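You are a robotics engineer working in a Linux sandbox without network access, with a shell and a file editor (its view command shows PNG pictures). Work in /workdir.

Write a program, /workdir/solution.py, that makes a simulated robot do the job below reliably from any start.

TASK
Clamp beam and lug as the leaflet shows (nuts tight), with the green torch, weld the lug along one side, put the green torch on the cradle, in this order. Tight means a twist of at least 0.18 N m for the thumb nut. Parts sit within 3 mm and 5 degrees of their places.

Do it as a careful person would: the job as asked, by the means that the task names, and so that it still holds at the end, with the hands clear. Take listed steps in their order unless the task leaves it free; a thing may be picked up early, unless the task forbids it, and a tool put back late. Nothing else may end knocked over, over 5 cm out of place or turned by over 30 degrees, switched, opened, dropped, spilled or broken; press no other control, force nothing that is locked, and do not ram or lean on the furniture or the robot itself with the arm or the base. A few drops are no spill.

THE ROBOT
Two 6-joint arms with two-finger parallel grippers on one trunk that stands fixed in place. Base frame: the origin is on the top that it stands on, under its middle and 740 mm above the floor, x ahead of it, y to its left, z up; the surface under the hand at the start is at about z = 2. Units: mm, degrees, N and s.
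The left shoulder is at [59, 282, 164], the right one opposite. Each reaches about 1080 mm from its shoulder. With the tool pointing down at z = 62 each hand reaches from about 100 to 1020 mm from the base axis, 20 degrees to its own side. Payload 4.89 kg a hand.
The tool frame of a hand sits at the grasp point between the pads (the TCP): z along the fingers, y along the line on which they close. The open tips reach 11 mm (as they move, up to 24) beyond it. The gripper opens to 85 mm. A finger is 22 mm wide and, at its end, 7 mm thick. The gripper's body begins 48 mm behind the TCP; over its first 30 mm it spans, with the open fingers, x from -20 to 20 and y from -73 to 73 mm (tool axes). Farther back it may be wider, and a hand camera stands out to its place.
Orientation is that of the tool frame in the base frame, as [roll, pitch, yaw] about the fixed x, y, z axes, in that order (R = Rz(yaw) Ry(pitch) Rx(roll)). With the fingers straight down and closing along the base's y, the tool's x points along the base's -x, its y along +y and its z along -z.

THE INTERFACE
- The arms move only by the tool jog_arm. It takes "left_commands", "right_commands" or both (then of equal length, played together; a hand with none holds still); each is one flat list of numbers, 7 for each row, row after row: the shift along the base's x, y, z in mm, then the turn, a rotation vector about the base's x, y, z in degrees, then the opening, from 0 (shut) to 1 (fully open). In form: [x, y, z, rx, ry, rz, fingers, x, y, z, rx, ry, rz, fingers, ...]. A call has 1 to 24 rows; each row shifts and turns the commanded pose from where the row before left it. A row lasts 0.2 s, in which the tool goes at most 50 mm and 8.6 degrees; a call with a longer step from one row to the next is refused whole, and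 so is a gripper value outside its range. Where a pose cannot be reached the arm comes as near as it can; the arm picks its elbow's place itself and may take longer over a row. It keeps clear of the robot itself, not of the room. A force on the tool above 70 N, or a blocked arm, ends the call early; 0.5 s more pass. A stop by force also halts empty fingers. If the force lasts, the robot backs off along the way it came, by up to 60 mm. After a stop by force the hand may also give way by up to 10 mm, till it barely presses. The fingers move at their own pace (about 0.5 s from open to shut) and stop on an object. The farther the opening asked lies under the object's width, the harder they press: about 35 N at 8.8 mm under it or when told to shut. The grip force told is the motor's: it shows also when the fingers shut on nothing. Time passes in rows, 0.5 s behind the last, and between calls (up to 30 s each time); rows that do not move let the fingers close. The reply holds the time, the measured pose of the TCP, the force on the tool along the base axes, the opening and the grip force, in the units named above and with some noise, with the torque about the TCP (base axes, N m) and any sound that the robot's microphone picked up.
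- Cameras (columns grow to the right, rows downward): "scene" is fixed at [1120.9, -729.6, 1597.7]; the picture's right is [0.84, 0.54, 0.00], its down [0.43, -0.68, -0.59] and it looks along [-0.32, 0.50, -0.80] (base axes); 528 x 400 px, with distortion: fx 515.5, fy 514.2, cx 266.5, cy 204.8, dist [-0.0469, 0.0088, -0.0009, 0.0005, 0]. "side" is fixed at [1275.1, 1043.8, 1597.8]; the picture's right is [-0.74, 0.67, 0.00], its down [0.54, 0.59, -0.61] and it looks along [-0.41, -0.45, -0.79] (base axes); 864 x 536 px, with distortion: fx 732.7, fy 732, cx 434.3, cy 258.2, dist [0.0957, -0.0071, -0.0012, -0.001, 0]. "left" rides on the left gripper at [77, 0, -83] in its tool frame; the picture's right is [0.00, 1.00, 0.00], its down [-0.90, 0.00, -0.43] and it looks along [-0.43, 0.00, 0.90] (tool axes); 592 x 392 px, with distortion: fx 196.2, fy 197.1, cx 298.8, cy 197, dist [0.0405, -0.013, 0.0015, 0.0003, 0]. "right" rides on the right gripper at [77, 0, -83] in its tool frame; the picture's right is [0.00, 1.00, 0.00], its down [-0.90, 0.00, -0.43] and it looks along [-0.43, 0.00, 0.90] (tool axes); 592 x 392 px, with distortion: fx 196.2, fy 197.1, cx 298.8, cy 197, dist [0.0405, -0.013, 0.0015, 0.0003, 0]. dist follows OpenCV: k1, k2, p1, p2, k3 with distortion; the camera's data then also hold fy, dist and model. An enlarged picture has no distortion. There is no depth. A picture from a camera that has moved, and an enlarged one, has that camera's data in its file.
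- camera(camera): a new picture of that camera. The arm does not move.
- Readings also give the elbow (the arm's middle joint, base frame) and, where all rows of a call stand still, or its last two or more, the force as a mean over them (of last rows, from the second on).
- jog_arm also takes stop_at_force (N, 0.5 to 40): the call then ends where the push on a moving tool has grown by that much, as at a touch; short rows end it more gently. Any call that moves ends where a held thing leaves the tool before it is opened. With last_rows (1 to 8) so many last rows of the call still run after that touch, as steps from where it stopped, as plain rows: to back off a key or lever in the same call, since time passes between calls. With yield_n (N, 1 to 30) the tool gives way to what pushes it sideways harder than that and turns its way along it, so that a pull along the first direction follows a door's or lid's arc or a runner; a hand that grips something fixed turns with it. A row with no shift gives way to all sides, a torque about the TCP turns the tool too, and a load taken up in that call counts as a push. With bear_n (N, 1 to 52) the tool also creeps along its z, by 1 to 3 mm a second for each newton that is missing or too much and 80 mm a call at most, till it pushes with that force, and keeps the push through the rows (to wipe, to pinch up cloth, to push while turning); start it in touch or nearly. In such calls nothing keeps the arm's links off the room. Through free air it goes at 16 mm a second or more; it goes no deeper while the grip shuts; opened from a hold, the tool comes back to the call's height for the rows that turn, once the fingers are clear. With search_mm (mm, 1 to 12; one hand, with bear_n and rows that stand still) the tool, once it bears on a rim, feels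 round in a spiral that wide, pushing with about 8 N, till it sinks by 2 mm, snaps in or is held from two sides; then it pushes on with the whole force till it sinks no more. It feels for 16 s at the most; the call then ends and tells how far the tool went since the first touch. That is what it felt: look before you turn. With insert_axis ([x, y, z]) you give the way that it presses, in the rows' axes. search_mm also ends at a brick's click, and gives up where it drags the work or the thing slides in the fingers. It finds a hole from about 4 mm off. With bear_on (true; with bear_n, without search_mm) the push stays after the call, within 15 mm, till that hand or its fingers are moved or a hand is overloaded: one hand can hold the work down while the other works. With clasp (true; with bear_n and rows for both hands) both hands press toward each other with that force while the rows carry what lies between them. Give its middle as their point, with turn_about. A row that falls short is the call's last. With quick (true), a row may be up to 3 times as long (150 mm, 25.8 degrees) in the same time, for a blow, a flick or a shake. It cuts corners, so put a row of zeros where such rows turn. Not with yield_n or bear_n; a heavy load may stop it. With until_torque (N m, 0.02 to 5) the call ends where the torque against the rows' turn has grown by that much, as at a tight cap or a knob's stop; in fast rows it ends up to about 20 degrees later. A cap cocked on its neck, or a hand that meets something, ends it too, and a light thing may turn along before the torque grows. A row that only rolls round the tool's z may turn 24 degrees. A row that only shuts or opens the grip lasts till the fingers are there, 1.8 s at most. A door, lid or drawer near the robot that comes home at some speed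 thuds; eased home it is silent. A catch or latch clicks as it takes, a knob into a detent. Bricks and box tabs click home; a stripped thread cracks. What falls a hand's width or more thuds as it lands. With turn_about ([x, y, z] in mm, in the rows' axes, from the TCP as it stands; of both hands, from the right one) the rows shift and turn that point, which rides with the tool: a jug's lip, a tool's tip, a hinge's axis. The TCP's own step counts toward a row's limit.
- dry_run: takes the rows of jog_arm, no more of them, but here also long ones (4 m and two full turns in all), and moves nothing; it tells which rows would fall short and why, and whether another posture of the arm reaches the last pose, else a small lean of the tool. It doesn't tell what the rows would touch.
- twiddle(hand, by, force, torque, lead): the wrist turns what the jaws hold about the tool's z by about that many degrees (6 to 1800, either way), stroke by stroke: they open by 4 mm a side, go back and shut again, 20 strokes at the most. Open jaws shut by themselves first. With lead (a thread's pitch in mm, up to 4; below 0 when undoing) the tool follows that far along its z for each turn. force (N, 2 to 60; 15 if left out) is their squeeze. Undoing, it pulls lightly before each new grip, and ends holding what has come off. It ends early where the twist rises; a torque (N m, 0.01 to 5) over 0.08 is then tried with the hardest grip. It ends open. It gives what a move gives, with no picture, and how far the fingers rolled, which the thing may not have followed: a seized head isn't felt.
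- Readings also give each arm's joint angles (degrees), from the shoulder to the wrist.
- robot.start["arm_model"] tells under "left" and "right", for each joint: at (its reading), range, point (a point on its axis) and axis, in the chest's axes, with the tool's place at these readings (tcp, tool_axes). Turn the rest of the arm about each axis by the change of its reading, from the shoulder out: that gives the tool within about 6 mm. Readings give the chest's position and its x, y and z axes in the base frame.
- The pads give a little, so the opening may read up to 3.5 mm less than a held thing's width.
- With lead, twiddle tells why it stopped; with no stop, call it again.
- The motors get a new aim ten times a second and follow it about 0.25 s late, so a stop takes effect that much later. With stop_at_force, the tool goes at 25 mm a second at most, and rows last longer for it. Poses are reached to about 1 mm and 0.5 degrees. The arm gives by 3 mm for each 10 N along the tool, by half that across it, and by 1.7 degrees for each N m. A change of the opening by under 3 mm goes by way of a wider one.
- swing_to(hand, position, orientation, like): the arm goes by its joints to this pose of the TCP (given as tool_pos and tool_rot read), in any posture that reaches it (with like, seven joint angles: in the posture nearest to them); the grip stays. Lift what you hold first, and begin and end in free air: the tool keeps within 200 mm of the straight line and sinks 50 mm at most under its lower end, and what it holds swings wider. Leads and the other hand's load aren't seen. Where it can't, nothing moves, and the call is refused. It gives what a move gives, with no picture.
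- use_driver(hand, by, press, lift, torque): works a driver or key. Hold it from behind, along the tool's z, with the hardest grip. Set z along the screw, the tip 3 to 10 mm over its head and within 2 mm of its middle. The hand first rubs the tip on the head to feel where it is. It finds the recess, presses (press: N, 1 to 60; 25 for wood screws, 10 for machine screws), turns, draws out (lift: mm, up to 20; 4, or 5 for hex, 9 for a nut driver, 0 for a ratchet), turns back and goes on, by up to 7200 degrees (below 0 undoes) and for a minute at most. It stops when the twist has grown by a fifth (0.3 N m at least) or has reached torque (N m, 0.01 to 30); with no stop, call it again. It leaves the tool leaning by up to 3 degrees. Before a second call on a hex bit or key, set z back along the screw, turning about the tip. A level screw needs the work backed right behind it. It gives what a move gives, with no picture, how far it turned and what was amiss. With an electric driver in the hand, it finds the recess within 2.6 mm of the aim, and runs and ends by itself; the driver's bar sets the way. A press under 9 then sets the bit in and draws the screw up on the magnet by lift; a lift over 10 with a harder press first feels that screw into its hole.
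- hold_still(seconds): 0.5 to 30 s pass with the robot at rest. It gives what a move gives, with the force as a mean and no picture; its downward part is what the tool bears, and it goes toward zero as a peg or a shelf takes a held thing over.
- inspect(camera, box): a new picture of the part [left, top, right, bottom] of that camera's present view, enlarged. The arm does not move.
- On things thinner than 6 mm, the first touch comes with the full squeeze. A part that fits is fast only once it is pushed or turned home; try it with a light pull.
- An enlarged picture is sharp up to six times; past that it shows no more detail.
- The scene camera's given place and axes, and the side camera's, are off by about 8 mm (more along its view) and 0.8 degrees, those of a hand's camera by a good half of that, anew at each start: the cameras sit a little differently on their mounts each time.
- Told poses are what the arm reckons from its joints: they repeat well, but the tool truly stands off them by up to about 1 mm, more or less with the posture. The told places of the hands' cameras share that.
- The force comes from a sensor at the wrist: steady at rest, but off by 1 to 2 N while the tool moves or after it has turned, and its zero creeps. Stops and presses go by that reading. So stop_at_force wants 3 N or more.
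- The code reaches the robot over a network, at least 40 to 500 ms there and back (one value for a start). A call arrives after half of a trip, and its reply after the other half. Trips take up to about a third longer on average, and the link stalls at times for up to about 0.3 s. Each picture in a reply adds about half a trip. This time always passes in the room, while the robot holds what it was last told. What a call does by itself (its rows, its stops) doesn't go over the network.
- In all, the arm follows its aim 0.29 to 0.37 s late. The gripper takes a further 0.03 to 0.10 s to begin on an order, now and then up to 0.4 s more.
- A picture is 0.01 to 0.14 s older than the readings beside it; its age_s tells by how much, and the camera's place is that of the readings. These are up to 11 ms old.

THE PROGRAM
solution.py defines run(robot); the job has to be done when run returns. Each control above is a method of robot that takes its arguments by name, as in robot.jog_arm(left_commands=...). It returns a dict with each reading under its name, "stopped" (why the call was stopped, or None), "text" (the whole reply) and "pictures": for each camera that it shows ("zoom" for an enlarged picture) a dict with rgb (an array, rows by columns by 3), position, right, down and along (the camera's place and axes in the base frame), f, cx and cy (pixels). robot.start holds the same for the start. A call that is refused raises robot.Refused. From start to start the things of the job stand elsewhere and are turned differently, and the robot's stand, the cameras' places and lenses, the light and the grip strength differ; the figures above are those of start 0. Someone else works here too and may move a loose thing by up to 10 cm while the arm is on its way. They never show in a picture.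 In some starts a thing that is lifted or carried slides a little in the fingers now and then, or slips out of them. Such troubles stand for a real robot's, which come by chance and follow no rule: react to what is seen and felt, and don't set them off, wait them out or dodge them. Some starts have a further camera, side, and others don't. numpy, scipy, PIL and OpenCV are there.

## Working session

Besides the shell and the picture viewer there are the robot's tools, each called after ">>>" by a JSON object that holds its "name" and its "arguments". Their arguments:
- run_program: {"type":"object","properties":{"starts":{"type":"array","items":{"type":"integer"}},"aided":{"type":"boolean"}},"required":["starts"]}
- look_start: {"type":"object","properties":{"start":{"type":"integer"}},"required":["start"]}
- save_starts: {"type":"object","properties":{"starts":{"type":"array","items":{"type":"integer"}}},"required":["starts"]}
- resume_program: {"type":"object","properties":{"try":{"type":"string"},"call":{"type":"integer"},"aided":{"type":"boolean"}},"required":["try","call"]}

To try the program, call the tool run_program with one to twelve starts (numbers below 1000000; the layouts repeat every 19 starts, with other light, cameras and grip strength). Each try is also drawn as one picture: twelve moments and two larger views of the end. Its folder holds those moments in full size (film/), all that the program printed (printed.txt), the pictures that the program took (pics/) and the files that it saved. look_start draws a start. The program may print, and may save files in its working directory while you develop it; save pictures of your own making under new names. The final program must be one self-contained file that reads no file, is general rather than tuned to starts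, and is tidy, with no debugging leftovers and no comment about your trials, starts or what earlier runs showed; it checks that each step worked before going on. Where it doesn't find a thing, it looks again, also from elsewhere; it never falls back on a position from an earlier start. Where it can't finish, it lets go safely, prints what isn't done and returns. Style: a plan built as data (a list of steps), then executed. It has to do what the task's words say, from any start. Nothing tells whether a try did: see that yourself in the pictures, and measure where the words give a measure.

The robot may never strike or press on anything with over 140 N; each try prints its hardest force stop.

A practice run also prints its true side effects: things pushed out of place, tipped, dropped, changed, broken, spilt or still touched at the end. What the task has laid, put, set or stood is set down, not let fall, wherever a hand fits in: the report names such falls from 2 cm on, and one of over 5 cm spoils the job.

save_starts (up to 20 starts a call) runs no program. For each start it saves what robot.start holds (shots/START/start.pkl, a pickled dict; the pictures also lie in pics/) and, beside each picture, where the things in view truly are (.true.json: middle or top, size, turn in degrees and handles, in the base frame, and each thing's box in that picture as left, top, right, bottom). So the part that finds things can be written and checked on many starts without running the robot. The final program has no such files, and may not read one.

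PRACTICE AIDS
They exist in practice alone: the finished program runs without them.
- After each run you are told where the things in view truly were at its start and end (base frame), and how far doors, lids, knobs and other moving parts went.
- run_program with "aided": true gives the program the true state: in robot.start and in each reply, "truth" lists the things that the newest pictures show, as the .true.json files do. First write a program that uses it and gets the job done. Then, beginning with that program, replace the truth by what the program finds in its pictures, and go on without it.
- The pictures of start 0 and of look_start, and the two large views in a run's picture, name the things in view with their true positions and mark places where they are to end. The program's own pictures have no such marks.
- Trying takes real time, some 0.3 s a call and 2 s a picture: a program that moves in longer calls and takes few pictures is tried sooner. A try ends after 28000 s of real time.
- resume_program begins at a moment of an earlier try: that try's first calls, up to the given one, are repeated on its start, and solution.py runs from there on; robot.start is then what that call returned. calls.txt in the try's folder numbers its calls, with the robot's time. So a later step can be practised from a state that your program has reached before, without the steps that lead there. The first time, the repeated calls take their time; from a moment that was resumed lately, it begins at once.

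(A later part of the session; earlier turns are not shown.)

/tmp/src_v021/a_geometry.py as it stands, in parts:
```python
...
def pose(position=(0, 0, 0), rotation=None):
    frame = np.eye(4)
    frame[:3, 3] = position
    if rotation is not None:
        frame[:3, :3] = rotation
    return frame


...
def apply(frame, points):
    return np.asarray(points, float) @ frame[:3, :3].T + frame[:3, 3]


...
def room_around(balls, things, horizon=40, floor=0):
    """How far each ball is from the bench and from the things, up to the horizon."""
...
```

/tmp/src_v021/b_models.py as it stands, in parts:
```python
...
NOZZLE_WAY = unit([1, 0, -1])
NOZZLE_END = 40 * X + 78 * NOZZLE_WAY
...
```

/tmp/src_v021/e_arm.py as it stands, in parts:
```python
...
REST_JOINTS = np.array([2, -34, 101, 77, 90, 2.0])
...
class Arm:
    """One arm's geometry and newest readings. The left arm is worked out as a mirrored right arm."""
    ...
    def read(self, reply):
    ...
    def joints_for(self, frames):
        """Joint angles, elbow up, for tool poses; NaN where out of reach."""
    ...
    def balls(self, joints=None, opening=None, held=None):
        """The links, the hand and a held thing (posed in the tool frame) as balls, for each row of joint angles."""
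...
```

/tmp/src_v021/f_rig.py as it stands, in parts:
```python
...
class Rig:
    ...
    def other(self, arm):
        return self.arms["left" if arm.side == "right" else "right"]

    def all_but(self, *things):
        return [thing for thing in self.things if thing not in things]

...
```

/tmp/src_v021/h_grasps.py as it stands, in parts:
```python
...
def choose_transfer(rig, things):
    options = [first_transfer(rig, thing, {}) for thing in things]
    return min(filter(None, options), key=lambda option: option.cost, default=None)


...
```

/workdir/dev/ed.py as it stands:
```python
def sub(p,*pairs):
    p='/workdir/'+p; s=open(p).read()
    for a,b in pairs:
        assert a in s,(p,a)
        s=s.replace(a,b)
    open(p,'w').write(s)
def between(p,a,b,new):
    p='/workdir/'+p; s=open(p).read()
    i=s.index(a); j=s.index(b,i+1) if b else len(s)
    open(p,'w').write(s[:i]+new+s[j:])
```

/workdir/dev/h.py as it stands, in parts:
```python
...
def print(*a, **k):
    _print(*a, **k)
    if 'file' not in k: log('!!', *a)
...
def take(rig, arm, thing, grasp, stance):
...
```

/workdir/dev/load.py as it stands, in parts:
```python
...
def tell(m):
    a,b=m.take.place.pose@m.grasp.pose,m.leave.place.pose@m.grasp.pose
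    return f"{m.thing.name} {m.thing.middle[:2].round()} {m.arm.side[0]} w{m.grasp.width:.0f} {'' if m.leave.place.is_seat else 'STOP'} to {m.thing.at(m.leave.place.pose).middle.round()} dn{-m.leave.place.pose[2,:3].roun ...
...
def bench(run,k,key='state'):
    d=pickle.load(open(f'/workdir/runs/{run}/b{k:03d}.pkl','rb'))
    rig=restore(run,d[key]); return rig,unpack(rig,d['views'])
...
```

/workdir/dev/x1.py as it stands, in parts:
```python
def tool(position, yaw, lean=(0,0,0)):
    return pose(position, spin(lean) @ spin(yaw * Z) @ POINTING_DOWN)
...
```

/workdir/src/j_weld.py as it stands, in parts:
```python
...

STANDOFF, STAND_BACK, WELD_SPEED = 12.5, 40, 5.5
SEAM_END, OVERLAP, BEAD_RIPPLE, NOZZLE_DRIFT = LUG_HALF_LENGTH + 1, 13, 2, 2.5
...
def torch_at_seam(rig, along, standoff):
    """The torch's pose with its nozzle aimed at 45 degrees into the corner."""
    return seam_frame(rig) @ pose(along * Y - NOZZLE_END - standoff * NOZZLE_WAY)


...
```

View /workdir/dev/t.png

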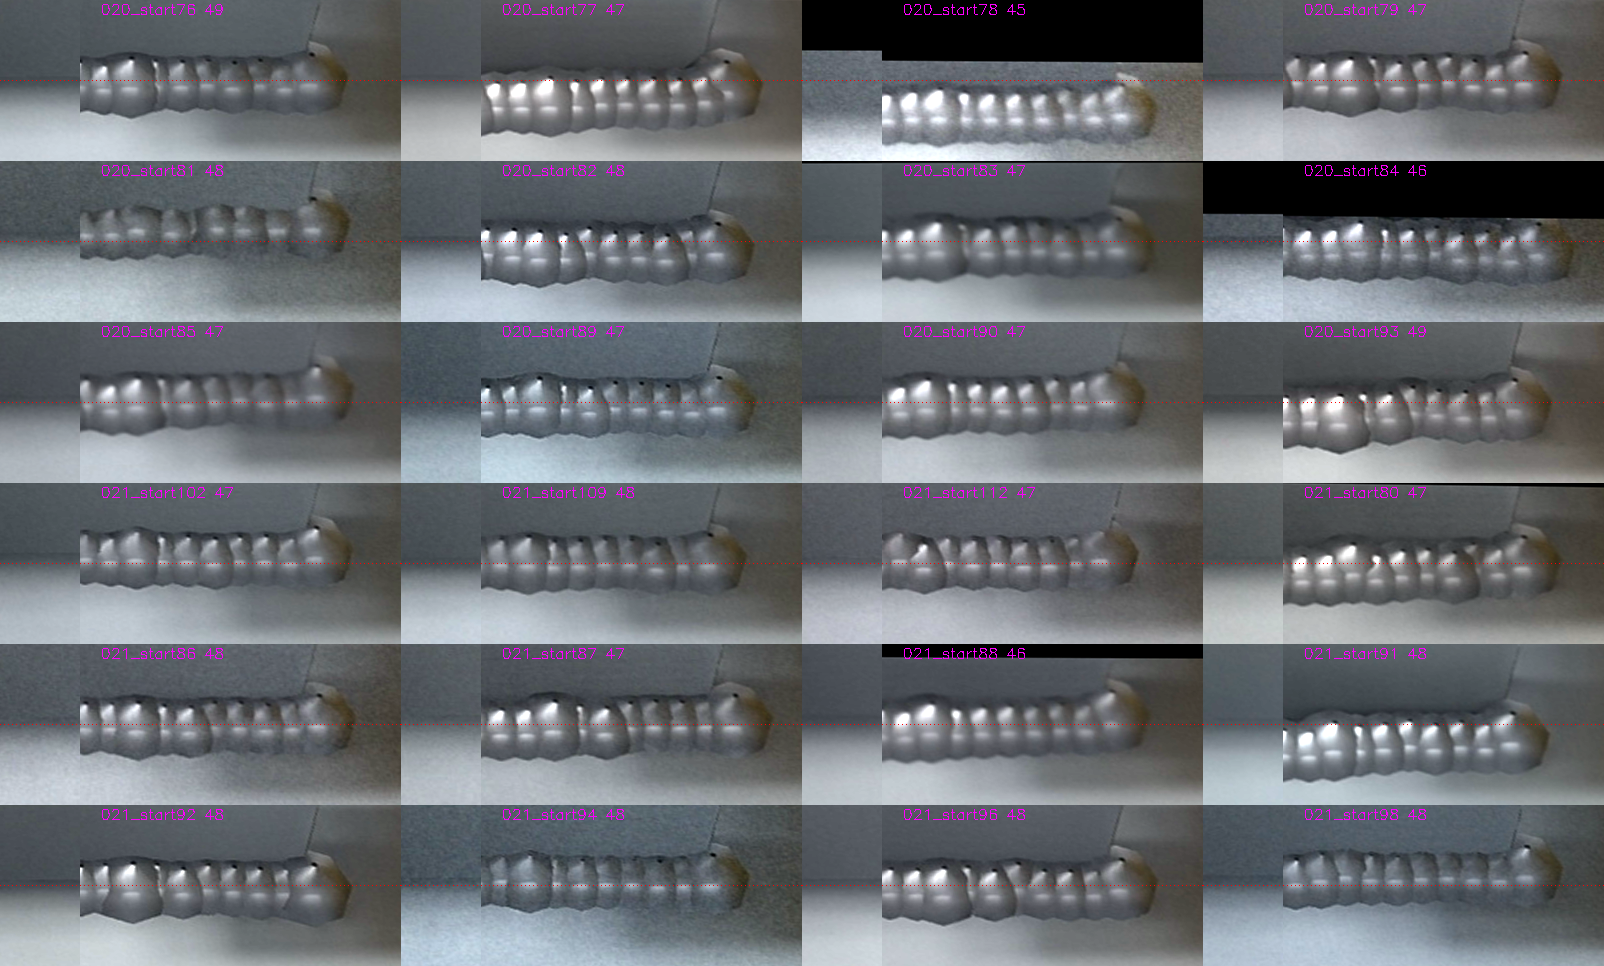

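```bash
cd /workdir && python - <<'E'
import sys; sys.path.insert(0,'dev')
from ed import *
sub('src/j_weld.py',("STANDOFF, STAND_BACK, WELD_SPEED = 12.5, 40, 5.5","STANDOFF, STAND_BACK, WELD_SPEED, NOZZLE_SAG = 12.5, 40, 5.5, 0.8"),
("pose(along * Y - NOZZLE_END - standoff * NOZZLE_WAY)","pose(along * Y + NOZZLE_SAG * Z - NOZZLE_END - standoff * NOZZLE_WAY)"))
E
bash dev/lg.sh 021_start88 'STEP 2' 'STEP 3' 190 | grep -v -E 'measure/measure|line_up' | head -70; cat runs/021_start88/printed.txt
```

```text
STEP 2 stand the second shoe in its ringed holes (call 101, 353s)
  102 194.6s park/travel r [318.5 -276.4 448.0] e[-0.2 0.5 -0.3] F[-0.2 2.4 0.0] T[-0.38 -0.03 -0.11] o85.1 g0.0
 B13 card 0.76/566 beam 0.81/1399 shoe 0.67/864 strap 0.68/1248 strap 0.64/1008 nut 0.82/274 nut 0.82/235 lug 0.60/480 torch 0.56/1226 leaflet 0.63/660 shoe 0.69/1344
 PLAN shoe [ 598. -356.   30.] left w68 STOP to [522.3 116.7  77.8] h-48.4 t90.0 cost 7.5 (0.3 0.1) lean 15 15 1s
  107 198.2s take/set_fingers l [319.1 277.1 447.9] e[0.4 0.3 -0.4] F[0.0 -0.4 0.0] T[0.05 0.01 0.02] o85.1 g0.0
  108 203.3s take/travel l [605.0 -304.6 122.3] e[0.1 0.1 -0.1] F[1.0 4.2 -1.3] T[-0.62 0.12 -0.13] o85.1 g0.0
 M14 shoe True [ 604.3 -309.3   36.1] h-74.7 t90.1 moved [-0.16 -0.08  0.28] [0.41 0.04 0.22] sc 0.82/405 ri 0.82/308 le 0.40/305
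  113 207.0s take/move l [605.5 -305.5 121.7] e[0.7 -0.1 -1.0] F[0.3 3.6 -1.3] T[-0.52 0.02 -0.1] o85.1 g0.1
  115 213.0s take/feel_to l [602.9 -323.7 55.4] e[0.5 -0.4 0.4] F[0.0 -0.5 0.2] T[0.08 -0.02 0.01] o85.1 g0.1
  116 214.4s take/set_fingers l [602.9 -323.8 55.7] e[0.4 -0.4 0.6] F[0.4 -0.3 0.1] T[0.05 0.04 -0.02] o0.0 g32.9
!! stand the second shoe in its ringed holes: the fingers missed the shoe
  117 215.8s free_hands/set_fingers l [602.9 -323.8 55.6] e[0.3 -0.3 0.4] F[0.4 -0.4 -0.1] T[0.05 0.04 -0.02] o11.9 g0.1
  118 218.4s free_hands/withdraw l [606.1 -305.1 122.0] e[0.6 0.4 0.3] F[0.1 -0.6 -0.2] T[0.07 0.0 0.0] o11.9 g0.2
  119 223.5s park/travel l [319.3 277.5 448.3] e[0.6 0.6 -0.0] F[0.2 -4.4 2.4] T[0.6 0.13 0.22] o11.9 g0.0
 find shoe True 7 views [ 564.3 -351.7   35.9] h99.8 t89.5 0.70/1733 2s
 B15 card 0.77/566 beam 0.81/1350 strap 0.68/1248 strap 0.64/1010 nut 0.80/253 nut 0.87/160 lug 0.60/480 torch 0.56/1276 leaflet 0.62/664 shoe 0.70/1344 shoe 0.67/635
 PLAN shoe [ 558. -398.   30.] left w68 STOP to [522.3 116.7  77.8] h-48.4 t90.0 cost 7.5 (0.3 0.1) lean 15 15 1s
  127 230.6s take/set_fingers l [319.4 277.1 448.4] e[0.6 0.1 0.1] F[-0.6 -4.8 1.8] T[0.64 -0.01 0.22] o85.1 g0.0
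  128 235.9s take/travel l [564.7 -347.2 122.5] e[-0.0 -0.2 0.1] F[0.4 -0.2 0.7] T[0.08 0.05 -0.01] o85.1 g0.1
 M16 shoe True [ 564.8 -352.    35.6] h-101.8 t90.1 moved [ 0.46 -0.27 -0.33] [0.55 0.08 0.26] sc 0.81/406 ri 0.80/289 le 0.42/293
  133 239.6s take/move l [565.4 -348.2 122.6] e[0.1 -0.1 0.5] F[0.4 -0.3 0.5] T[0.06 0.05 -0.01] o85.1 g0.0
  135 245.6s take/feel_to l [564.9 -365.5 57.3] e[2.1 0.5 2.8] F[-0.4 -0.1 0.0] T[0.02 -0.06 0.01] o85.1 g0.0 the left upper arm leant on something, up to 39 N hardest press of base, trunk o
!! stand the second shoe in its ringed holes: the fingers met something on their way to the shoe
  136 246.6s free_hands/set_fingers l [564.6 -365.4 55.9] e[1.5 0.5 1.0] F[-0.7 0.2 0.4] T[-0.02 -0.1 0.03] o85.1 g0.1 the left upper arm leant on something, up to 32 N hardest press of base
  137 249.2s free_hands/withdraw l [565.9 -348.8 121.6] e[0.5 -0.6 -1.0] F[-0.1 0.3 -0.8] T[-0.07 -0.02 0.0] o85.1 g0.1 the left upper arm leant on something, up to 19 N hardest press of bas
  138 254.5s park/travel l [319.9 276.2 447.2] e[1.2 -0.7 -1.1] F[-0.5 -3.6 1.7] T[0.47 0.0 0.19] o85.1 g0.2 hardest press of base, trunk or arm so far: 39 N
 find leaflet True 4 views [ 211.1 -209.6    0. ] h0.4 t0.0 0.59/643 0s
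 find shoe True 7 views [ 564.2 -351.9   35.9] h100.1 t89.7 0.73/1733 0s
 B17 card 0.77/604 beam 0.79/1399 strap 0.70/1248 strap 0.64/1008 nut 0.81/274 nut 0.80/235 lug 0.59/480 torch 0.58/1224 shoe 0.70/1344 leaflet 0.60/643 shoe 0.68/633
 PLAN shoe [ 558. -398.   30.] left w30 STOP to [522.3 116.7  77.8] h-48.4 t90.0 cost 8.2 (0.4 0.2) lean 20 20 1s
  146 259.8s take/set_fingers l [320.0 276.1 447.2] e[1.1 -0.7 -1.0] F[-0.4 -4.1 1.2] T[0.54 0.01 0.22] o48.5 g0.0 hardest press of base, trunk or arm so far: 39 N
  147 264.1s take/travel l [528.9 58.6 347.9] e[0.4 -0.4 -0.9] F[-1.5 -6.1 3.7] T[0.72 -0.15 0.28] o48.5 g0.1 hardest press of base, trunk or arm so far: 39 N
  148 268.1s take/travel l [502.9 -358.2 138.4] e[0.1 -0.5 -1.1] F[-2.8 -7.4 3.9] T[0.92 -0.13 0.69] o48.5 g0.1 hardest press of base, trunk or arm so far: 39 N
 M18 shoe True [ 564.  -351.9   35.7] h60.3 t90.0 moved [-0.19 -0.02 -0.12] [0.3  0.06 0.28] sc 0.81/406 le 0.80/265
  152 271.4s take/move l [503.5 -358.9 139.3] e[0.8 -0.4 -0.3] F[-2.3 -8.0 3.4] T[0.99 -0.09 0.7] o48.5 g0.0 hardest press of base, trunk or arm so far: 39 N
  153 272.6s take/feel_to hardest press of base, trunk or arm so far: 39 N
  154 277.4s take/feel_to l [526.1 -362.2 72.4] e[-0.3 -0.4 -1.4] F[-0.1 0.0 0.7] T[0.01 0.02 0.0] o48.5 g0.2 hardest press of base, trunk or arm so far: 39 N
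  155 279.3s take/set_fingers l [526.2 -362.4 72.7] e[-0.1 -0.5 -0.9] F[0.4 -0.3 0.8] T[-0.03 0.05 -0.03] o30.0 g40.6 hardest press of base, trunk or arm so far: 39 N
  156 282.3s take/move l [526.4 -361.8 127.1] e[0.2 0.6 -0.6] F[0.0 0.6 -3.7] T[0.01 0.12 -0.04] o30.0 g40.3 hardest press of base, trunk or arm so far: 39 N
 M19 shoe True [ 563.1 -353.2   89.5] h-11.9 t90.0 moved [-0.79 -1.06  0.64] [ 0.1  -0.06  0.51] sc 0.82/367 le 0.77/233
  160 288.8s lower/travel l [610.0 -158.0 175.4] e[-0.2 -0.0 -0.9] F[1.1 0.7 -3.7] T[-0.13 0.25 -0.06] o30.0 g40.8 hardest press of base, trunk or arm so far: 39 N
  161 293.2s lower/travel l [598.7 31.6 210.9] e[-0.1 -0.1 -0.9] F[1.7 4.2 -4.8] T[-0.63 0.14 -0.09] o30.0 g40.1 hardest press of base, trunk or arm so far: 39 N
  162 297.6s lower/travel l [537.6 151.2 147.6] e[-0.2 0.0 -0.2] F[1.7 7.3 -6.4] T[-0.94 0.11 -0.05] o30.0 g40.7 hardest press of base, trunk or arm so far: 39 N
 M20 shoe True [520.5 113.9 110.9] h-151.4 t90.0 moved [-1.43 -2.82  0.55] [ 0.13 -0.17 -0.2 ] sc 0.88/310 ri 0.80/385 le 0.77/231
 M21 shoe True [521.9 116.6  86. ] h22.3 t90.0 moved [-0.17  0.06  0.04] [-0.05  0.05  0.1 ] sc 0.89/310 ri 0.77/371 le 0.75/241
  172 305.7s lower/move l [539.4 154.3 119.1] e[0.2 0.3 -0.4] F[1.4 7.4 -6.0] T[-0.93 0.04 -0.03] o30.0 g41.1 hardest press of base, trunk or arm so far: 39 N
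  173 306.9s lower/feel_to l [539.4 154.3 119.2] e[0.0 0.0 0.0] F[1.7 7.5 -6.1] T[-0.96 0.09 -0.03] o30.0 g40.6 hardest press of base, trunk or arm so far: 39 N
  174 309.2s lower/feel_to l [539.4 154.0 114.8] e[0.2 -0.0 2.8] F[0.0 0.6 -2.7] T[0.0 -0.16 0.02] o30.0 g40.7 hardest press of base, trunk or arm so far: 39 N stopped in row 7 (left hand): 
  175 310.6s let_go/set_fingers l [539.5 153.9 115.0] e[0.1 -0.1 0.2] F[0.4 0.5 0.0] T[-0.05 0.05 -0.01] o85.1 g0.1 hardest press of base, trunk or arm so far: 39 N
  176 313.2s let_go/withdraw l [556.7 170.9 180.1] e[-0.1 0.1 -0.4] F[-0.1 -0.3 -1.1] T[0.01 0.03 -0.03] o85.1 g0.2 hardest press of base, trunk or arm so far: 39 N
  177 316.2s park/travel l [319.2 276.5 448.8] e[0.5 -0.4 0.5] F[-0.5 -3.0 0.6] T[0.41 0.01 0.1] o85.1 g0.0 hardest press of base, trunk or arm so far: 39 N
 find shoe True 7 views [522.3 117.1  77.4] h-52.3 t89.7 0.70/2467 0s
 B22 card 0.75/604 beam 0.80/1399 strap 0.70/1248 strap 0.64/997 nut 0.83/274 nut 0.82/235 lug 0.60/480 torch 0.57/1228 shoe 0.71/1344 leaflet 0.62/641 shoe 0.64/1392
 PLAN shoe [489. 150.  72.] right w30  to [489.2 249.9  42. ] h-90.1 t0.0 cost 2.4 (1.3 1.0) lean 45 45 1s
  185 321.3s take/set_fingers r [318.7 -276.4 448.0] e[-0.0 0.4 -0.3] F[-0.6 1.9 -0.1] T[-0.32 -0.08 -0.09] o48.5 g0.1 hardest press of base, trunk or arm so far: 39 N
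  186 327.3s take/travel r [438.5 201.2 121.2] e[0.3 0.5 -0.4] F[-1.8 6.0 -2.6] T[-0.83 -0.37 -0.4] o48.5 g0.0 hardest press of base, trunk or arm so far: 39 N
 M23 shoe True [522.3 116.6  77.9] h89.2 t90.1 moved [ 0.06 -0.57  0.59] [-0.29 -0.16 -0.17] sc 0.87/317 ri 0.83/314
  190 330.7s take/move r [438.6 201.1 121.3] e[0.2 0.5 -0.3] F[-0.8 6.2 -2.1] T[-0.79 -0.23 -0.47] o48.5 g0.0 hardest press of base, trunk or arm so far: 39 N
  191 331.9s take/feel_to hardest press of base, trunk or arm so far: 39 N
  192 336.6s take/feel_to r [472.9 165.1 73.4] e[-0.5 -0.5 1.3] F[-0.3 -0.6 0.0] T[0.05 -0.02 0.06] o48.5 g0.0 hardest press of base, trunk or arm so far: 39 N
  193 338.1s take/set_fingers r [472.9 165.2 73.6] e[-0.4 -0.3 1.3] F[1.1 0.3 -0.3] T[0.08 0.1 0.02] o30.0 g40.5 hardest press of base, trunk or arm so far: 39 N
  194 341.1s take/move r [472.4 164.5 128.9] e[-0.5 -0.7 0.3] F[0.1 0.0 -4.6] T[0.03 0.06 -0.01] o30.0 g40.4 hardest press of base, trunk or arm so far: 39 N
 M24 shoe True [521.5 116.  133.5] h-140.6 t90.0 moved [ 0.19  0.44 -1.4 ] [0.13 0.12 0.38] sc 0.88/307 ri 0.79/247
  198 347.0s lower/travel r [486.7 229.7 216.8] e[-0.0 -0.4 0.1] F[1.0 -2.1 -3.3] T[0.25 0.19 0.08] o30.0 g41.1 hardest press of base, trunk or arm so far: 39 N
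  199 350.8s lower/travel r [489.2 254.2 156.1] e[-0.3 -0.5 0.3] F[2.5 -1.9 -1.3] T[-0.18 0.24 0.29] o30.0 g40.8 hardest press of base, trunk or arm so far: 39 N
 M25 shoe True [488.4 250.1  85.9] h-89.9 t0.5 moved [-0.59  0.91 -0.4 ] [-0.25  0.28 -0.04] sc 0.82/187 ri 0.80/249 le 0.82/262
 M26 shoe True [489.1 249.9  61.7] h-89.8 t0.2 moved [-0.29 -0.23  0.26] [0.08 0.08 0.15] sc 0.79/190 ri 0.79/249 le 0.80/274
  209 358.7s lower/move r [489.8 254.2 129.1] e[-0.0 0.3 0.7] F[2.1 -2.2 -1.6] T[-0.12 0.21 0.23] o30.0 g41.0 hardest press of base, trunk or arm so far: 39 N
  210 359.8s lower/feel_to r [489.8 254.2 129.2] e[0.0 0.0 0.0] F[2.1 -2.5 -1.5] T[-0.1 0.22 0.26] o30.0 g40.5 hardest press of base, trunk or arm so far: 39 N
  211 363.4s lower/feel_to r [489.7 254.3 112.7] e[-0.1 0.4 2.8] F[0.6 -0.4 3.3] T[-0.18 0.12 0.05] o30.0 g40.1 hardest press of base, trunk or arm so far: 39 N
stand the second shoe in its ringed holes: the fingers missed the shoe
stand the second shoe in its ringed holes: the fingers met something on their way to the shoe
```

```bash
cd /workdir && grep -c 'leant' runs/01[3-9]*/log.txt runs/02*/log.txt | grep -v ':0'; grep -h -o 'the [a-z ]* leant on [a-z ]*, up to [0-9]* N' runs/01[3-9]*/log.txt runs/02*/log.txt | sort | uniq -c; cat src/e_arm.py; sed -n '/^def best_stance/,/^def free_seats/p' src/h_grasps.py | head -120
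```

```text
runs/013_start39/log.txt:2
runs/014_start49/log.txt:1
runs/015_start36/log.txt:6
runs/015_start65/log.txt:6
runs/021_start88/log.txt:3
      1 the left forearm leant on something, up to 10 N
      1 the left forearm leant on something, up to 23 N
      1 the left forearm leant on something, up to 24 N
      1 the left forearm leant on something, up to 26 N
      1 the left forearm leant on something, up to 48 N
      1 the left forearm leant on something, up to 50 N
      1 the left forearm leant on something, up to 7 N
      1 the left forearm leant on something, up to 73 N
      1 the left forearm leant on something, up to 8 N
      1 the left forearm leant on something, up to 9 N
      1 the left upper arm leant on something, up to 19 N
      1 the left upper arm leant on something, up to 32 N
      1 the left upper arm leant on something, up to 39 N
      2 the left upper arm leant on something, up to 4 N
      1 the left upper arm leant on something, up to 5 N
      2 the right upper arm leant on something, up to 4 N


# ---------------------------------------------------------------- the arms

FULL_OPENING, SHOVING_OPENING, EMPTY_OPENING = 85, 6, 1.5
UPPER_ARM, FOREARM, WRIST, HAND = 425, 392, 100, 242
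SHOULDER_ASIDE, ELBOW_ASIDE, WRIST_ASIDE = 138, 7, 134
REST_JOINTS = np.array([2, -34, 101, 77, 90, 2.0])
POINTING_DOWN = np.diag([-1.0, 1, -1])


def tip_reach(opening):
    """How far the finger tips stand out beyond the TCP."""
    return np.sqrt(57.15 ** 2 - (opening / 2 - 4.9) ** 2) - 32


def hand_balls(opening):
    """Balls (x, y, z, radius) in the tool frame that make up the hand; the last three are its camera."""
    pad, tip = opening / 2, tip_reach(opening)
    finger = [(x, pad + 3.7, tip - back, 3.7) for x in (-7.3, 0, 7.3) for back in (3.7, 11, 19, 27, 34)]
    finger += [(x, pad + y, tip - 1, 1) for x in (-10, 10) for y in (1, 6)]
    for x in (-5, 5):
        finger += [(x, pad + 7.5, tip - 17, 5), (x, pad + 10, tip - 27, 8), (x, pad + 14, tip - 39, 11),
                   (x, pad + 21, tip - 50, 11), (x, pad / 2 + 40, tip / 2 - 61, 11), (2 * x, 6, -58, 10),
                   (x, 50 + pad / 5, -66 - pad / 2, 12), (2 * x, pad / 2 + 11, tip / 2 - 61, 10)]
    finger = np.array(finger)
    plug = [(-32, 0, -102, 22), (-44, 0, -168, 7), *itertools.product([-48], (-12, 12), (-89, -116), [6])]
    body = [(0, 12, -100, 38), (0, -12, -100, 38), (0, 0, -135, 42), (0, 0, -175, 42),
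            (55, 0, -120, 22), (83, 9, -96, 28), (83, -9, -96, 28)]
    return np.vstack([finger, finger * [1, -1, 1, 1], plug, body])


def chain(start, end, radius, count):
    shares = np.linspace(0, 1, count)[:, None]
    centres = start[:, None] + shares * (end - start)[:, None]
    return np.concatenate([centres, np.full((*centres.shape[:2], 1), radius)], axis=2)


def ball_gaps(a, b):
    """The narrowest gap between two sets of balls, for each posture."""
    between = np.linalg.norm(a[..., :, None, :3] - b[..., None, :, :3], axis=-1)
    return (between - a[..., :, None, 3] - b[..., None, :, 3]).min((-2, -1))


class Arm:
    """One arm's geometry and newest readings. The left arm is worked out as a mirrored right arm."""

    SHOULDER_BALLS, LINK_BALLS = 5, 35

    def __init__(self, side, start):
        model = start["arm_model"][side]
        self.side = side
        self.base = np.add(start["chest position"], model["point"][0])
        self.mirror = np.array([1, 1 if side == "right" else -1, 1])
        limits = np.delete(model["range"], 2, axis=0)
        self.low = np.maximum(limits[:, 0] + 4, [-55, -50, 17, 15, 28, -180])
        self.high = np.minimum(limits[:, 1] - 4, [75, 80, 148, 190, 152, 180])
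        self.held = self.grip = self.held_width = self.held_from = None
        self.way_out = []
        self.read(start)
        self.aim = self.pose
        self.asked_opening = min(self.opening, FULL_OPENING)

    def read(self, reply):
        def reading(name):
            return np.array(reply[f"{self.side}_{name}"], float)

        self.pose = pose(reading("tool_pos"), Rotation.from_euler("xyz", reading("tool_rot"), degrees=True).as_matrix())
        self.force, self.torque = reading("contact_force"), reading("wrist_torque")
        self.opening, self.squeeze = float(reading("opening")), float(reading("grasp_force"))
        self.joints = self.joints_for(self.pose)[0]

    def joints_for(self, frames):
        """Joint angles, elbow up, for tool poses; NaN where out of reach."""
        frames = np.reshape(frames, (-1, 4, 4))
        tool_x, tool_z = frames[:, :3, 0] * self.mirror, frames[:, :3, 2] * self.mirror
        wrist = (frames[:, :3, 3] - self.base) * self.mirror - HAND * tool_z
        with np.errstate(invalid="ignore"):
            swing = np.arctan2(wrist[:, 1], wrist[:, 0]) - np.arcsin(WRIST_ASIDE / np.hypot(*wrist[:, :2].T))
            ahead = np.outer(np.cos(swing), X) + np.outer(np.sin(swing), Y)
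            lean = np.arccos(np.clip(np.sum(tool_z * np.cross(Z, ahead), axis=1), -1, 1))
            pitch = np.arctan2(-np.sum(tool_z * ahead, axis=1), -tool_z[:, 2])
            out, up = np.sum(wrist * ahead, axis=1) - WRIST * np.cos(pitch), wrist[:, 2] + WRIST * np.sin(pitch)
            elbow = np.arccos((out ** 2 + up ** 2 - UPPER_ARM ** 2 - FOREARM ** 2) / (2 * UPPER_ARM * FOREARM))
        lift = np.arctan2(out, up) - np.arctan2(FOREARM * np.sin(elbow), UPPER_ARM + FOREARM * np.cos(elbow))
        back = np.outer(np.sin(pitch), Z) - np.cos(pitch)[:, None] * ahead
        roll = np.arctan2(np.sum(tool_x * np.cross(tool_z, back), axis=1), np.sum(tool_x * back, axis=1))
        return np.degrees(np.column_stack([swing, lift, elbow, lift + elbow - pitch, lean, roll]))

    def allows(self, joints):
        return np.all((joints >= self.low) & (joints <= self.high), axis=-1)

    def posture(self, joints):
        """Tool poses and the balls of the links, from the shoulder out, for rows of joint angles."""
        swing, lift, elbow, bend, lean, roll = np.radians(np.reshape(joints, (-1, 6))).T[..., None]
        ahead = np.cos(swing) * X + np.sin(swing) * Y
        aside = np.cross(Z, ahead)
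        upper = UPPER_ARM * (np.sin(lift) * ahead + np.cos(lift) * Z)
        fore = upper + FOREARM * (np.sin(lift + elbow) * ahead + np.cos(lift + elbow) * Z)
        pitch = lift + elbow - bend
        back = np.sin(pitch) * Z - np.cos(pitch) * ahead
        wrist = fore + WRIST_ASIDE * aside - WRIST * back
        tool_z = np.cos(lean) * aside - np.sin(lean) * (np.sin(pitch) * ahead + np.cos(pitch) * Z)
        tool_x = np.cos(roll) * back + np.sin(roll) * np.cross(tool_z, back)
        balls = np.concatenate([chain(100 * aside, 160 * aside, 61, 2),
                                chain(SHOULDER_ASIDE * aside, upper + SHOULDER_ASIDE * aside, 52, 12),
                                chain(upper + 20 * aside, upper + 140 * aside, 60, 3),
                                chain(upper + ELBOW_ASIDE * aside, fore + ELBOW_ASIDE * aside, 42, 10),
                                chain(fore - 15 * aside, fore + 90 * aside, 45, 3),
                                chain(wrist + 115 * back, wrist + 40 * back, 45, 3),
                                chain(wrist - 18 * tool_z, wrist + 25 * tool_z, 45, 2)], axis=1)
        balls[..., :3] = balls[..., :3] * self.mirror + self.base
        frames = np.tile(np.eye(4), (len(balls), 1, 1))
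        frames[:, :3, 3] = (wrist + HAND * tool_z) * self.mirror + self.base
        frames[:, :3, 0], frames[:, :3, 2] = tool_x * self.mirror, tool_z * self.mirror
        frames[:, :3, 1] = np.cross(frames[:, :3, 2], frames[:, :3, 0])
        return frames, balls

    def balls(self, joints=None, opening=None, held=None):
        """The links, the hand and a held thing (posed in the tool frame) as balls, for each row of joint angles."""
        frames, links = self.posture(self.joints if joints is None else joints)
        hand = hand_balls(self.opening if opening is None else opening)
        if held is not None:
            points = apply(held.pose, held.solid.points[::max(1, len(held.solid.points) // 150)])
            hand = np.vstack([hand, np.pad(points, ((0, 0), (0, 1)))])
        placed = np.tile(hand, (len(frames), 1, 1))
        placed[..., :3] = hand[:, :3] @ frames[:, :3, :3].transpose(0, 2, 1) + frames[:, None, :3, 3]
        return np.concatenate([links, placed], axis=1)
def best_stance(rig, arm, thing, place, grasp):
    held = thing.at(inverse(grasp.pose))
    openings = [opening for opening in np.minimum(grasp.width + np.array([18, 10]), FULL_OPENING)
                if fits_round(thing.solid, grasp, opening)]
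    best = Stance(np.inf)
    for turn in KINDS[thing.name].turns:
        tool = place.pose @ turn @ grasp.pose
        if lean_cost(tool) >= best.cost or not openings:
            continue
        way_in = [tool, blend(tool, tool @ APPROACH, 0.3), tool @ APPROACH]
        going_in = [way_cost(rig, arm, thing, way_in, opening) + 0.3 * k for k, opening in enumerate(openings)]
        if min(going_in) >= best.cost:
            continue
        lifts = [(place.lead_in + 40) * Z]
        if place.pose is thing.pose:
            lifts.append(10 * Z - 50 * unit(tool[:3, 2] * [1, 1, 0.2]))
        going_out = [way_cost(rig, arm, thing, [shifted(tool, share * lift) for share in (0, 0.3, 0.6, 1)],
                              grasp.width, held) + 3 * k for k, lift in enumerate(lifts)]
        cost = lean_cost(tool) + max(min(going_in), min(going_out)) + failure_cost(rig, arm, tool)
        if thing.name == "nut" and place.is_seat:
            cost += hiding_cost(rig, tool)
        if cost < best.cost:
            best = Stance(cost, replace(place, pose=place.pose @ turn), openings[np.argmin(going_in)],
                          lifts[np.argmin(going_out)])
    return best


def least_costs(arm, kind, places):
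    """What a stance costs at the least, for each place and grasp."""
    frames = np.array([place.pose for place in places])[:, None] @ np.array(kind.turns)
    costs = []
    for grasp in kind.grasps:
        tools, balls = frames @ grasp.pose, hand_balls(grasp.width)
        above_bench = (tools[..., 2, :3] @ balls[:, :3].T - balls[:, 3]).min(2) + tools[..., 2, 3] > 1
        in_reach = arm.allows(arm.joints_for(tools)).reshape(above_bench.shape)
        costs.append(np.where(above_bench & in_reach, lean_cost(tools), np.inf).min(1))
    return np.transpose(costs)


def free_seats(rig, name):
```

```bash
cd /workdir && grep -h 'leant' runs/013_start39/log.txt runs/014_start49/log.txt runs/015_start36/log.txt runs/015_start65/log.txt | sed -E 's/ F\[.* g[0-9.]+//' | cut -c1-200; grep -A1 -E '^ *135' runs/021_start88/calls.txt | cut -c1-400 | head; grep '  135 ' runs/021_start88/log.txt; sed -n '/^def way_cost/,/^def lean_cost/p' src/h_grasps.py | head -40; sed -n '/^def sign(/,/^$/p' src/b_models.py;  sed -n '/^def room_around/,/^$/p' src/*.py; cat > /tmp/v3.py <<'E'
exec(open('/workdir/dev/load.py').read())
np.set_printoptions(precision=1,suppress=True,linewidth=200)
rig,views=bench('021_start88',15,'end')
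shoe=[t for t in rig.all_but(*rig.fitted) if t.name=='shoe']
m=choose_transfer(rig,shoe); print(tell(m))
arm=m.arm; tool=m.take.place.pose@m.grasp.pose; q=arm.joints_for(tool); print(q,tool[:3,3])
b=arm.balls(q,85)
for t in rig.things:
    r=room_around(b,[t])[0,:35]; print(t.name,t.pose[:3,3],r.min().round(1),r.argmin(), r[5:].min().round(1))
print(b[0,:20])
o=rig.other(arm).balls(REST_JOINTS); d=np.linalg.norm(b[0,:,None,:3]-o[0,None,:,:3],axis=-1)-b[0,:,None,3]-o[0,None,:,3]; print(d.min(),np.unravel_index(d.argmin(),d.shape))
E
python /tmp/v3.py
```

```text
  419 800.0s lay_bead/travel r [626.3 284.4 259.9] e[-0.3 0.2 -0.4] the right upper arm leant on something, up to 4 N
  420 801.4s line_up/move l [689.4 283.4 204.5] e[0.2 0.6 0.4] the right upper arm leant on something, up to 4 N
  605 1192.4s let_go/withdraw l [644.9 525.9 154.0] e[-0.1 0.2 -0.4] the left upper arm leant on something, up to 4 N
  478 647.8s take/travel l [459.3 543.3 109.5] e[5.4 5.7 14.6] the left forearm leant on something, up to 24 N stops so far: 1 stopped in row 14 (left hand): the arm was blocked (upper arm on somethin
  479 651.3s park/travel l [446.3 463.4 449.6] e[-0.2 -0.2 0.0] the left forearm leant on something, up to 8 N stops so far: 1
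  488 692.0s take/travel l [459.6 544.8 109.7] e[5.8 7.1 14.9] the left forearm leant on something, up to 23 N stops so far: 2 stopped in row 22 (left hand): the arm was blocked (upper arm on somethin
  489 697.0s park/travel l [318.6 275.9 448.1] e[-0.1 -0.9 -0.4] the left forearm leant on something, up to 10 N stops so far: 2
  498 736.1s take/travel l [459.6 544.2 109.8] e[5.8 6.4 15.0] the left forearm leant on something, up to 26 N stops so far: 3 stopped in row 14 (left hand): the arm was blocked (upper arm on somethin
  499 739.7s park/travel l [446.7 463.9 448.8] e[-0.1 -0.0 -0.8] the left forearm leant on something, up to 9 N stops so far: 3
  778 1426.9s push/feel_to l [372.2 788.7 28.5] e[2.6 -0.8 0.2] the left forearm leant on something, up to 48 N hardest press of base, trunk or arm so far: 45 N
  779 1429.4s push/withdraw l [420.6 763.7 74.7] e[-0.2 -0.8 -0.5] the left forearm leant on something, up to 50 N hardest press of base, trunk or arm so far: 50 N
  856 1674.2s push/feel_to l [346.6 796.6 26.1] e[3.0 -0.4 -0.1] the left forearm leant on something, up to 73 N hardest press of base, trunk or arm so far: 70 N stops so far: 1 stopped in row 6 (left
  857 1676.7s push/withdraw l [402.4 796.8 73.1] e[-0.1 0.2 0.1] the left forearm leant on something, up to 7 N hardest press of base, trunk or arm so far: 70 N stops so far: 1
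  885 1765.4s push/travel l [383.4 849.5 63.8] e[-0.3 0.3 0.4] the left upper arm leant on something, up to 4 N hardest press of base, trunk or arm so far: 70 N stops so far: 1
  949 1975.1s push/travel l [404.6 852.6 59.9] e[-1.1 -0.2 -0.6] the left upper arm leant on something, up to 5 N hardest press of base, trunk or arm so far: 70 N stops so far: 1
135 245.6 s jog_arm
136 246.6 s jog_arm
  135 245.6s take/feel_to l [564.9 -365.5 57.3] e[2.1 0.5 2.8] F[-0.4 -0.1 0.0] T[0.02 -0.06 0.01] o85.1 g0.0 the left upper arm leant on something, up to 39 N hardest press of base, trunk or arm so far: 39 N
def way_cost(rig, arm, thing, frames, opening, held=None):
    """What it costs to take the hand, open so far or with the thing in it, through these poses."""
    joints = arm.joints_for(frames)
    if not arm.allows(joints).all() or np.ptp(joints[:, 5]) > 90:
        return np.inf
    links, hand, load = rig.room(arm, joints, opening, held, rig.all_but(thing), REST_JOINTS)
    return (crowding(links.min(), 2, 22) + crowding(hand.min(), 1, 7) + crowding(load[1:].min(), -3, 2)
            + 0.3 * (joints[0, 5] / 170) ** 2 + shoulder_push(rig, arm, joints) / 30)


def fits_round(solid, grasp, opening):
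    """Whether the hand, open so far, gets into a grasp without touching the thing itself."""
    balls = hand_balls(opening)
    return all(np.all(solid.distance(apply(grasp.pose, balls[:, :3] - back * Z)) > balls[:, 3] + 1.5)
               for back in (0, 10, 22, 36))


def best_stance(rig, arm, thing, place, grasp):
    held = thing.at(inverse(grasp.pose))
    openings = [opening for opening in np.minimum(grasp.width + np.array([18, 10]), FULL_OPENING)
                if fits_round(thing.solid, grasp, opening)]
    best = Stance(np.inf)
    for turn in KINDS[thing.name].turns:
        tool = place.pose @ turn @ grasp.pose
        if lean_cost(tool) >= best.cost or not openings:
            continue
        way_in = [tool, blend(tool, tool @ APPROACH, 0.3), tool @ APPROACH]
        going_in = [way_cost(rig, arm, thing, way_in, opening) + 0.3 * k for k, opening in enumerate(openings)]
        if min(going_in) >= best.cost:
            continue
        lifts = [(place.lead_in + 40) * Z]
        if place.pose is thing.pose:
            lifts.append(10 * Z - 50 * unit(tool[:3, 2] * [1, 1, 0.2]))
        going_out = [way_cost(rig, arm, thing, [shifted(tool, share * lift) for share in (0, 0.3, 0.6, 1)],
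                              grasp.width, held) + 3 * k for k, lift in enumerate(lifts)]
        cost = lean_cost(tool) + max(min(going_in), min(going_out)) + failure_cost(rig, arm, tool)
        if thing.name == "nut" and place.is_seat:
            cost += hiding_cost(rig, tool)
        if cost < best.cost:
            best = Stance(cost, replace(place, pose=place.pose @ turn), openings[np.argmin(going_in)],
def sign(depth, width, height, lean):
    """A flat foot and a face that leans back from its front edge, in strips so that their boxes hug it."""
    levels = np.linspace(0, 1, int(height / 14))
    face = [np.array([(depth / 2 - lean * share - back, side * width / 2, height * share)
                      for share in (low, high) for back in (0, 1) for side in (-1, 1)])
            for low, high in zip(levels, levels[1:])]
    return Solid([box(-depth / 2, depth / 2 - 0.5, -width / 2, width / 2, 0, 0.8), *face], spacing=8)

def room_around(balls, things, horizon=40, floor=0):
    """How far each ball is from the bench and from the things, up to the horizon."""
    flat = balls.reshape(-1, 4)
    room = np.minimum(flat[:, 2] - flat[:, 3] - floor, horizon)
    for thing in things:
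        local = apply(inverse(thing.pose), flat[:, :3])
        beyond = np.maximum(thing.solid.lows.min(0) - local, local - thing.solid.highs.max(0)).max(1)
        near = np.flatnonzero(beyond - flat[:, 3] < room)
        if len(near):
            room[near] = np.minimum(room[near], thing.solid.distance(local[near]) - flat[near, 3])
    return room.reshape(balls.shape[:-1])

shoe [ 558. -398.] l w68 STOP to [489. 150.  72.] dn[-1. -0. -0.] cost 7.5 (0.3 0.1) lean 15 15
[[ 46.   66.2  33.3 109.2  77.9 128.7]] [ 562.2 -365.6   55. ]
plate [489.1 149.9  -0. ] 40.0 0 40.0
earth lead [489.  149.9  -0. ] 40.0 0 40.0
card [187.5 230.3   0. ] 40.0 0 40.0
board [ 543.6 -175.5    0. ] 40.0 0 40.0
welder [124.8 731.8   0. ] 40.0 0 40.0
holder [389.4 410.2   0. ] 40.0 0 40.0
cradle [582.6 496.7   0. ] 40.0 0 40.0
beam [646.6 173.2   0.3] 40.0 0 40.0
strap [ 345.1 -121.5   12.8] 40.0 0 40.0
strap [ 391.5 -244.4   12.5] 40.0 0 40.0
nut [641.2 350.9   0. ] 40.0 0 40.0
nut [700.8 349.2   0. ] 40.0 0 40.0
lug [389.3 410.    8.2] 40.0 0 40.0
torch [525.4 468.6  85.8] 40.0 0 40.0
leaflet [ 216.7 -201.4    0. ] 34.5 16 34.5
shoe [489.   49.9  42. ] 40.0 0 40.0
shoe [ 564.3 -351.7   35.9] 40.0 0 40.0
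[[-12.  350.5 163.8  61. ]
 [-55.1 308.8 163.8  61. ]
 [-39.3 324.1 163.8  52. ]
 [-14.8 298.7 179.4  52. ]
 [  9.8 273.3 195.   52. ]
 [ 34.3 247.9 210.7  52. ]
 [ 58.9 222.5 226.3  52. ]
 [ 83.5 197.  241.9  52. ]
 [108.  171.6 257.5  52. ]
 [132.6 146.2 273.1  52. ]
 [157.1 120.8 288.8  52. ]
 [181.7  95.4 304.4  52. ]
 [206.3  70.  320.   52. ]
 [230.8  44.6 335.6  52. ]
 [315.7 126.6 335.6  60. ]
 [272.5  84.9 335.6  60. ]
 [229.4  43.2 335.6  60. ]
 [325.  135.6 335.6  42. ]
 [354.9 104.7 328.5  42. ]
 [384.7  73.8 321.3  42. ]]
190.16164706735606 (np.int64(30), np.int64(51))
```

```bash
cd /workdir && cat > /tmp/v4.py <<'E'
exec(open('/workdir/dev/load.py').read())
import os
np.set_printoptions(precision=0,suppress=True,linewidth=200)
out=[]
for run in sorted(glob.glob('/workdir/runs/01[348]*')+glob.glob('/workdir/runs/02[01]*')):
    if not os.path.exists(run+'/first.pkl'): continue
    st=pickle.load(open(run+'/first.pkl','rb')); arms={s:Arm(s,st) for s in('left','right')}; best={}
    for f in sorted(glob.glob(run+'/m*.pkl')):
        s=pickle.load(open(f,'rb'))['state']
        L=[p for n,p in s['things'] if n=='leaflet']
        if not L: continue
        edge=apply(L[0],np.array([[-49.5,y,265] for y in np.linspace(-210,210,43)]))
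        for side,a in arms.items():
            q=np.radians(a.joints_for(s['arms'][side][6])[0]); d=(edge-a.base)*a.mirror
            ah=np.array([np.cos(q[0]),np.sin(q[0]),0]); al=np.sin(q[1])*ah+np.cos(q[1])*Z; pe=-np.cos(q[1])*ah+np.sin(q[1])*Z
            c=np.column_stack([d@al,d@pe,d@np.cross(Z,ah)])
            rad=np.hypot(np.maximum(c[:,0]-425,0),c[:,1])-58; dist=np.hypot(np.maximum(rad,0),np.maximum(c[:,2]-210,0))+np.minimum(np.maximum(rad,c[:,2]-210),0)
            k=dist.argmin()
            if dist[k]<best.get(side,(45,))[0]: best[side]=(dist[k],os.path.basename(run),os.path.basename(f),side,c[k],s['arms'][side][6][:3,3])
    out+=best.values()
for o in sorted(out,key=lambda o:o[0])[:22]: print('%.0f'%o[0],*o[1:])
E
python /tmp/v4.py
```

```text
-58 014_start54 m058.pkl right [170.   0.  23.] [628. 282. 259.]
-58 013_start39 m057.pkl right [171.  -0.  70.] [626. 284. 260.]
-58 013_start50 m012.pkl right [141.   0. -45.] [489.  44. 131.]
-58 021_start88 m010.pkl right [139.   0. -56.] [488.  44. 157.]
-58 014_start46 m021.pkl right [236.  -0. -12.] [440. 300. 122.]
-58 013_start40 m007.pkl right [147.   0.  -3.] [489. 268. 187.]
-57 020_start76 m077.pkl right [168.  -1.  -1.] [627. 285. 259.]
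-57 014_start50 m073.pkl right [128.   1. -60.] [627. 185. 258.]
-57 014_start53 m071.pkl right [169.   1.  13.] [627. 284. 259.]
-56 014_start38 m071.pkl right [173.  -2.   7.] [627. 284. 259.]
-55 018_start58 m074.pkl right [171.  -3.  68.] [627. 282. 259.]
-55 013_start52 m066.pkl right [174.  -3.   9.] [629. 282. 259.]
-54 021_start92 m058.pkl right [171.  -4.  20.] [626. 284. 258.]
-53 020_start77 m057.pkl right [172.  -5.  68.] [626. 284. 259.]
-53 021_start91 m066.pkl right [169.  -5.  10.] [628. 281. 258.]
-52 021_start96 m058.pkl right [172.  -6.  68.] [626. 284. 258.]
-52 021_start109 m059.pkl right [173.  -6.   8.] [626. 284. 259.]
-52 020_start90 m082.pkl right [172.  -6.   9.] [626. 283. 258.]
-51 014_start56 m056.pkl right [181.  -7.  57.] [629. 283. 259.]
-48 014_start48 m064.pkl right [184. -10.  42.] [627. 284. 259.]
-48 020_start84 m084.pkl right [181. -10. -10.] [627. 286. 259.]
-47 021_start94 m059.pkl right [181. -11.  55.] [626. 285. 259.]
```

```bash
cd /workdir && sed -i 's/c\[:,2\]-210/np.abs(c[:,2]-140)-70/g' /tmp/v4.py && sed -i 's/\[:22\]/[:40]/' /tmp/v4.py && python /tmp/v4.py; grep -n "LINK_BALLS\|SHOULDER_BALLS" src/*.py
```

```text
-31 013_start39 m057.pkl right [203. -24. 101.] [626. 284. 260.]
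-28 018_start58 m074.pkl right [203. -27.  98.] [627. 282. 259.]
-28 020_start77 m057.pkl right [203. -29.  98.] [626. 284. 259.]
-27 021_start96 m057.pkl right [204. -30.  97.] [626. 284. 258.]
-24 020_start85 m058.pkl right [206. -29.  94.] [628. 283. 259.]
-24 014_start56 m056.pkl right [217. -34.  97.] [629. 283. 259.]
-20 021_start94 m059.pkl right [217. -38.  95.] [626. 285. 259.]
-18 014_start48 m064.pkl right [226. -40.  90.] [627. 284. 259.]
-14 014_start54 m058.pkl right [230. -44.  90.] [628. 282. 259.]
-13 021_start86 m066.pkl right [226. -45.  88.] [627. 283. 259.]
-13 021_start94 m003.pkl left [215. -42. 197.] [ 688. -113.  143.]
-13 014_start56 m003.pkl left [216. -41. 197.] [ 689. -114.  144.]
-12 014_start53 m071.pkl right [234. -46.  88.] [627. 284. 259.]
-11 021_start86 m010.pkl left [223. -44. 199.] [ 692. -124.  109.]
-10 014_start48 m010.pkl left [223. -43. 200.] [ 693. -124.  110.]
-9 021_start92 m058.pkl right [225. -45.  79.] [626. 284. 258.]
-9 013_start43 m064.pkl right [236. -45.  79.] [628. 284. 260.]
-8 021_start91 m066.pkl right [226. -50.  79.] [628. 281. 258.]
-6 014_start38 m071.pkl right [242. -52.  77.] [627. 284. 259.]
-6 020_start81 m064.pkl right [234. -52.  78.] [627. 282. 259.]
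-5 013_start52 m066.pkl right [241. -53.  80.] [629. 282. 259.]
-5 020_start84 m034.pkl right [202. -51.  75.] [634. 106.  56.]
-4 018_start63 m004.pkl left [224. -45. 206.] [ 680. -128.  142.]
-3 014_start45 m076.pkl right [197. -55.  75.] [628. 232. 259.]
-3 020_start90 m082.pkl right [233. -54.  73.] [626. 283. 258.]
-3 020_start84 m015.pkl left [269. -53. 207.] [ 691. -160.  110.]
-3 014_start46 m016.pkl left [268. -54. 207.] [ 690. -160.  110.]
-3 020_start82 m004.pkl left [222. -45. 207.] [ 680. -126.  142.]
-2 021_start109 m059.pkl right [234. -53.  72.] [626. 284. 259.]
-2 020_start83 m073.pkl right [197. -56.  72.] [626. 235. 259.]
-1 020_start82 m056.pkl right [240. -57.  76.] [626. 284. 257.]
-1 013_start51 m081.pkl right [200. -56.  71.] [627. 237. 261.]
-1 013_start40 m006.pkl right [213. -57.  76.] [489. 267. 136.]
-0 013_start41 m071.pkl right [247. -55.  70.] [628. 283. 259.]
-0 021_start102 m073.pkl right [195. -58.  73.] [626. 232. 260.]
-0 020_start89 m015.pkl left [274. -28. 210.] [ 716. -230.  126.]
-0 020_start76 m077.pkl right [242. -58.  74.] [627. 285. 259.]
1 013_start48 m009.pkl left [211. -51. 211.] [ 692. -138.  102.]
1 013_start51 m020.pkl left [274. -29. 211.] [ 717. -229.  123.]
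3 020_start79 m063.pkl right [246. -60.  69.] [627. 283. 259.]
src/e_arm.py:48:    SHOULDER_BALLS, LINK_BALLS = 5, 35
src/f_rig.py:124:        hand_end = Arm.LINK_BALLS + len(hand_balls(0))
src/f_rig.py:128:        to_itself = ball_gaps(balls[:, hand_end - 3:hand_end], balls[:, :Arm.LINK_BALLS - 5])
src/f_rig.py:129:        links = np.min([room[:, Arm.SHOULDER_BALLS:Arm.LINK_BALLS].min(1), to_other - 20, to_itself + 10], axis=0)
src/f_rig.py:130:        return np.array([links, room[:, Arm.LINK_BALLS:hand_end].min(1), room[:, hand_end:].min(1, initial=40)])
src/h_grasps.py:182:    return -room_around(arm.posture(joints)[1][:, :Arm.SHOULDER_BALLS], rig.things, 0).min()
```

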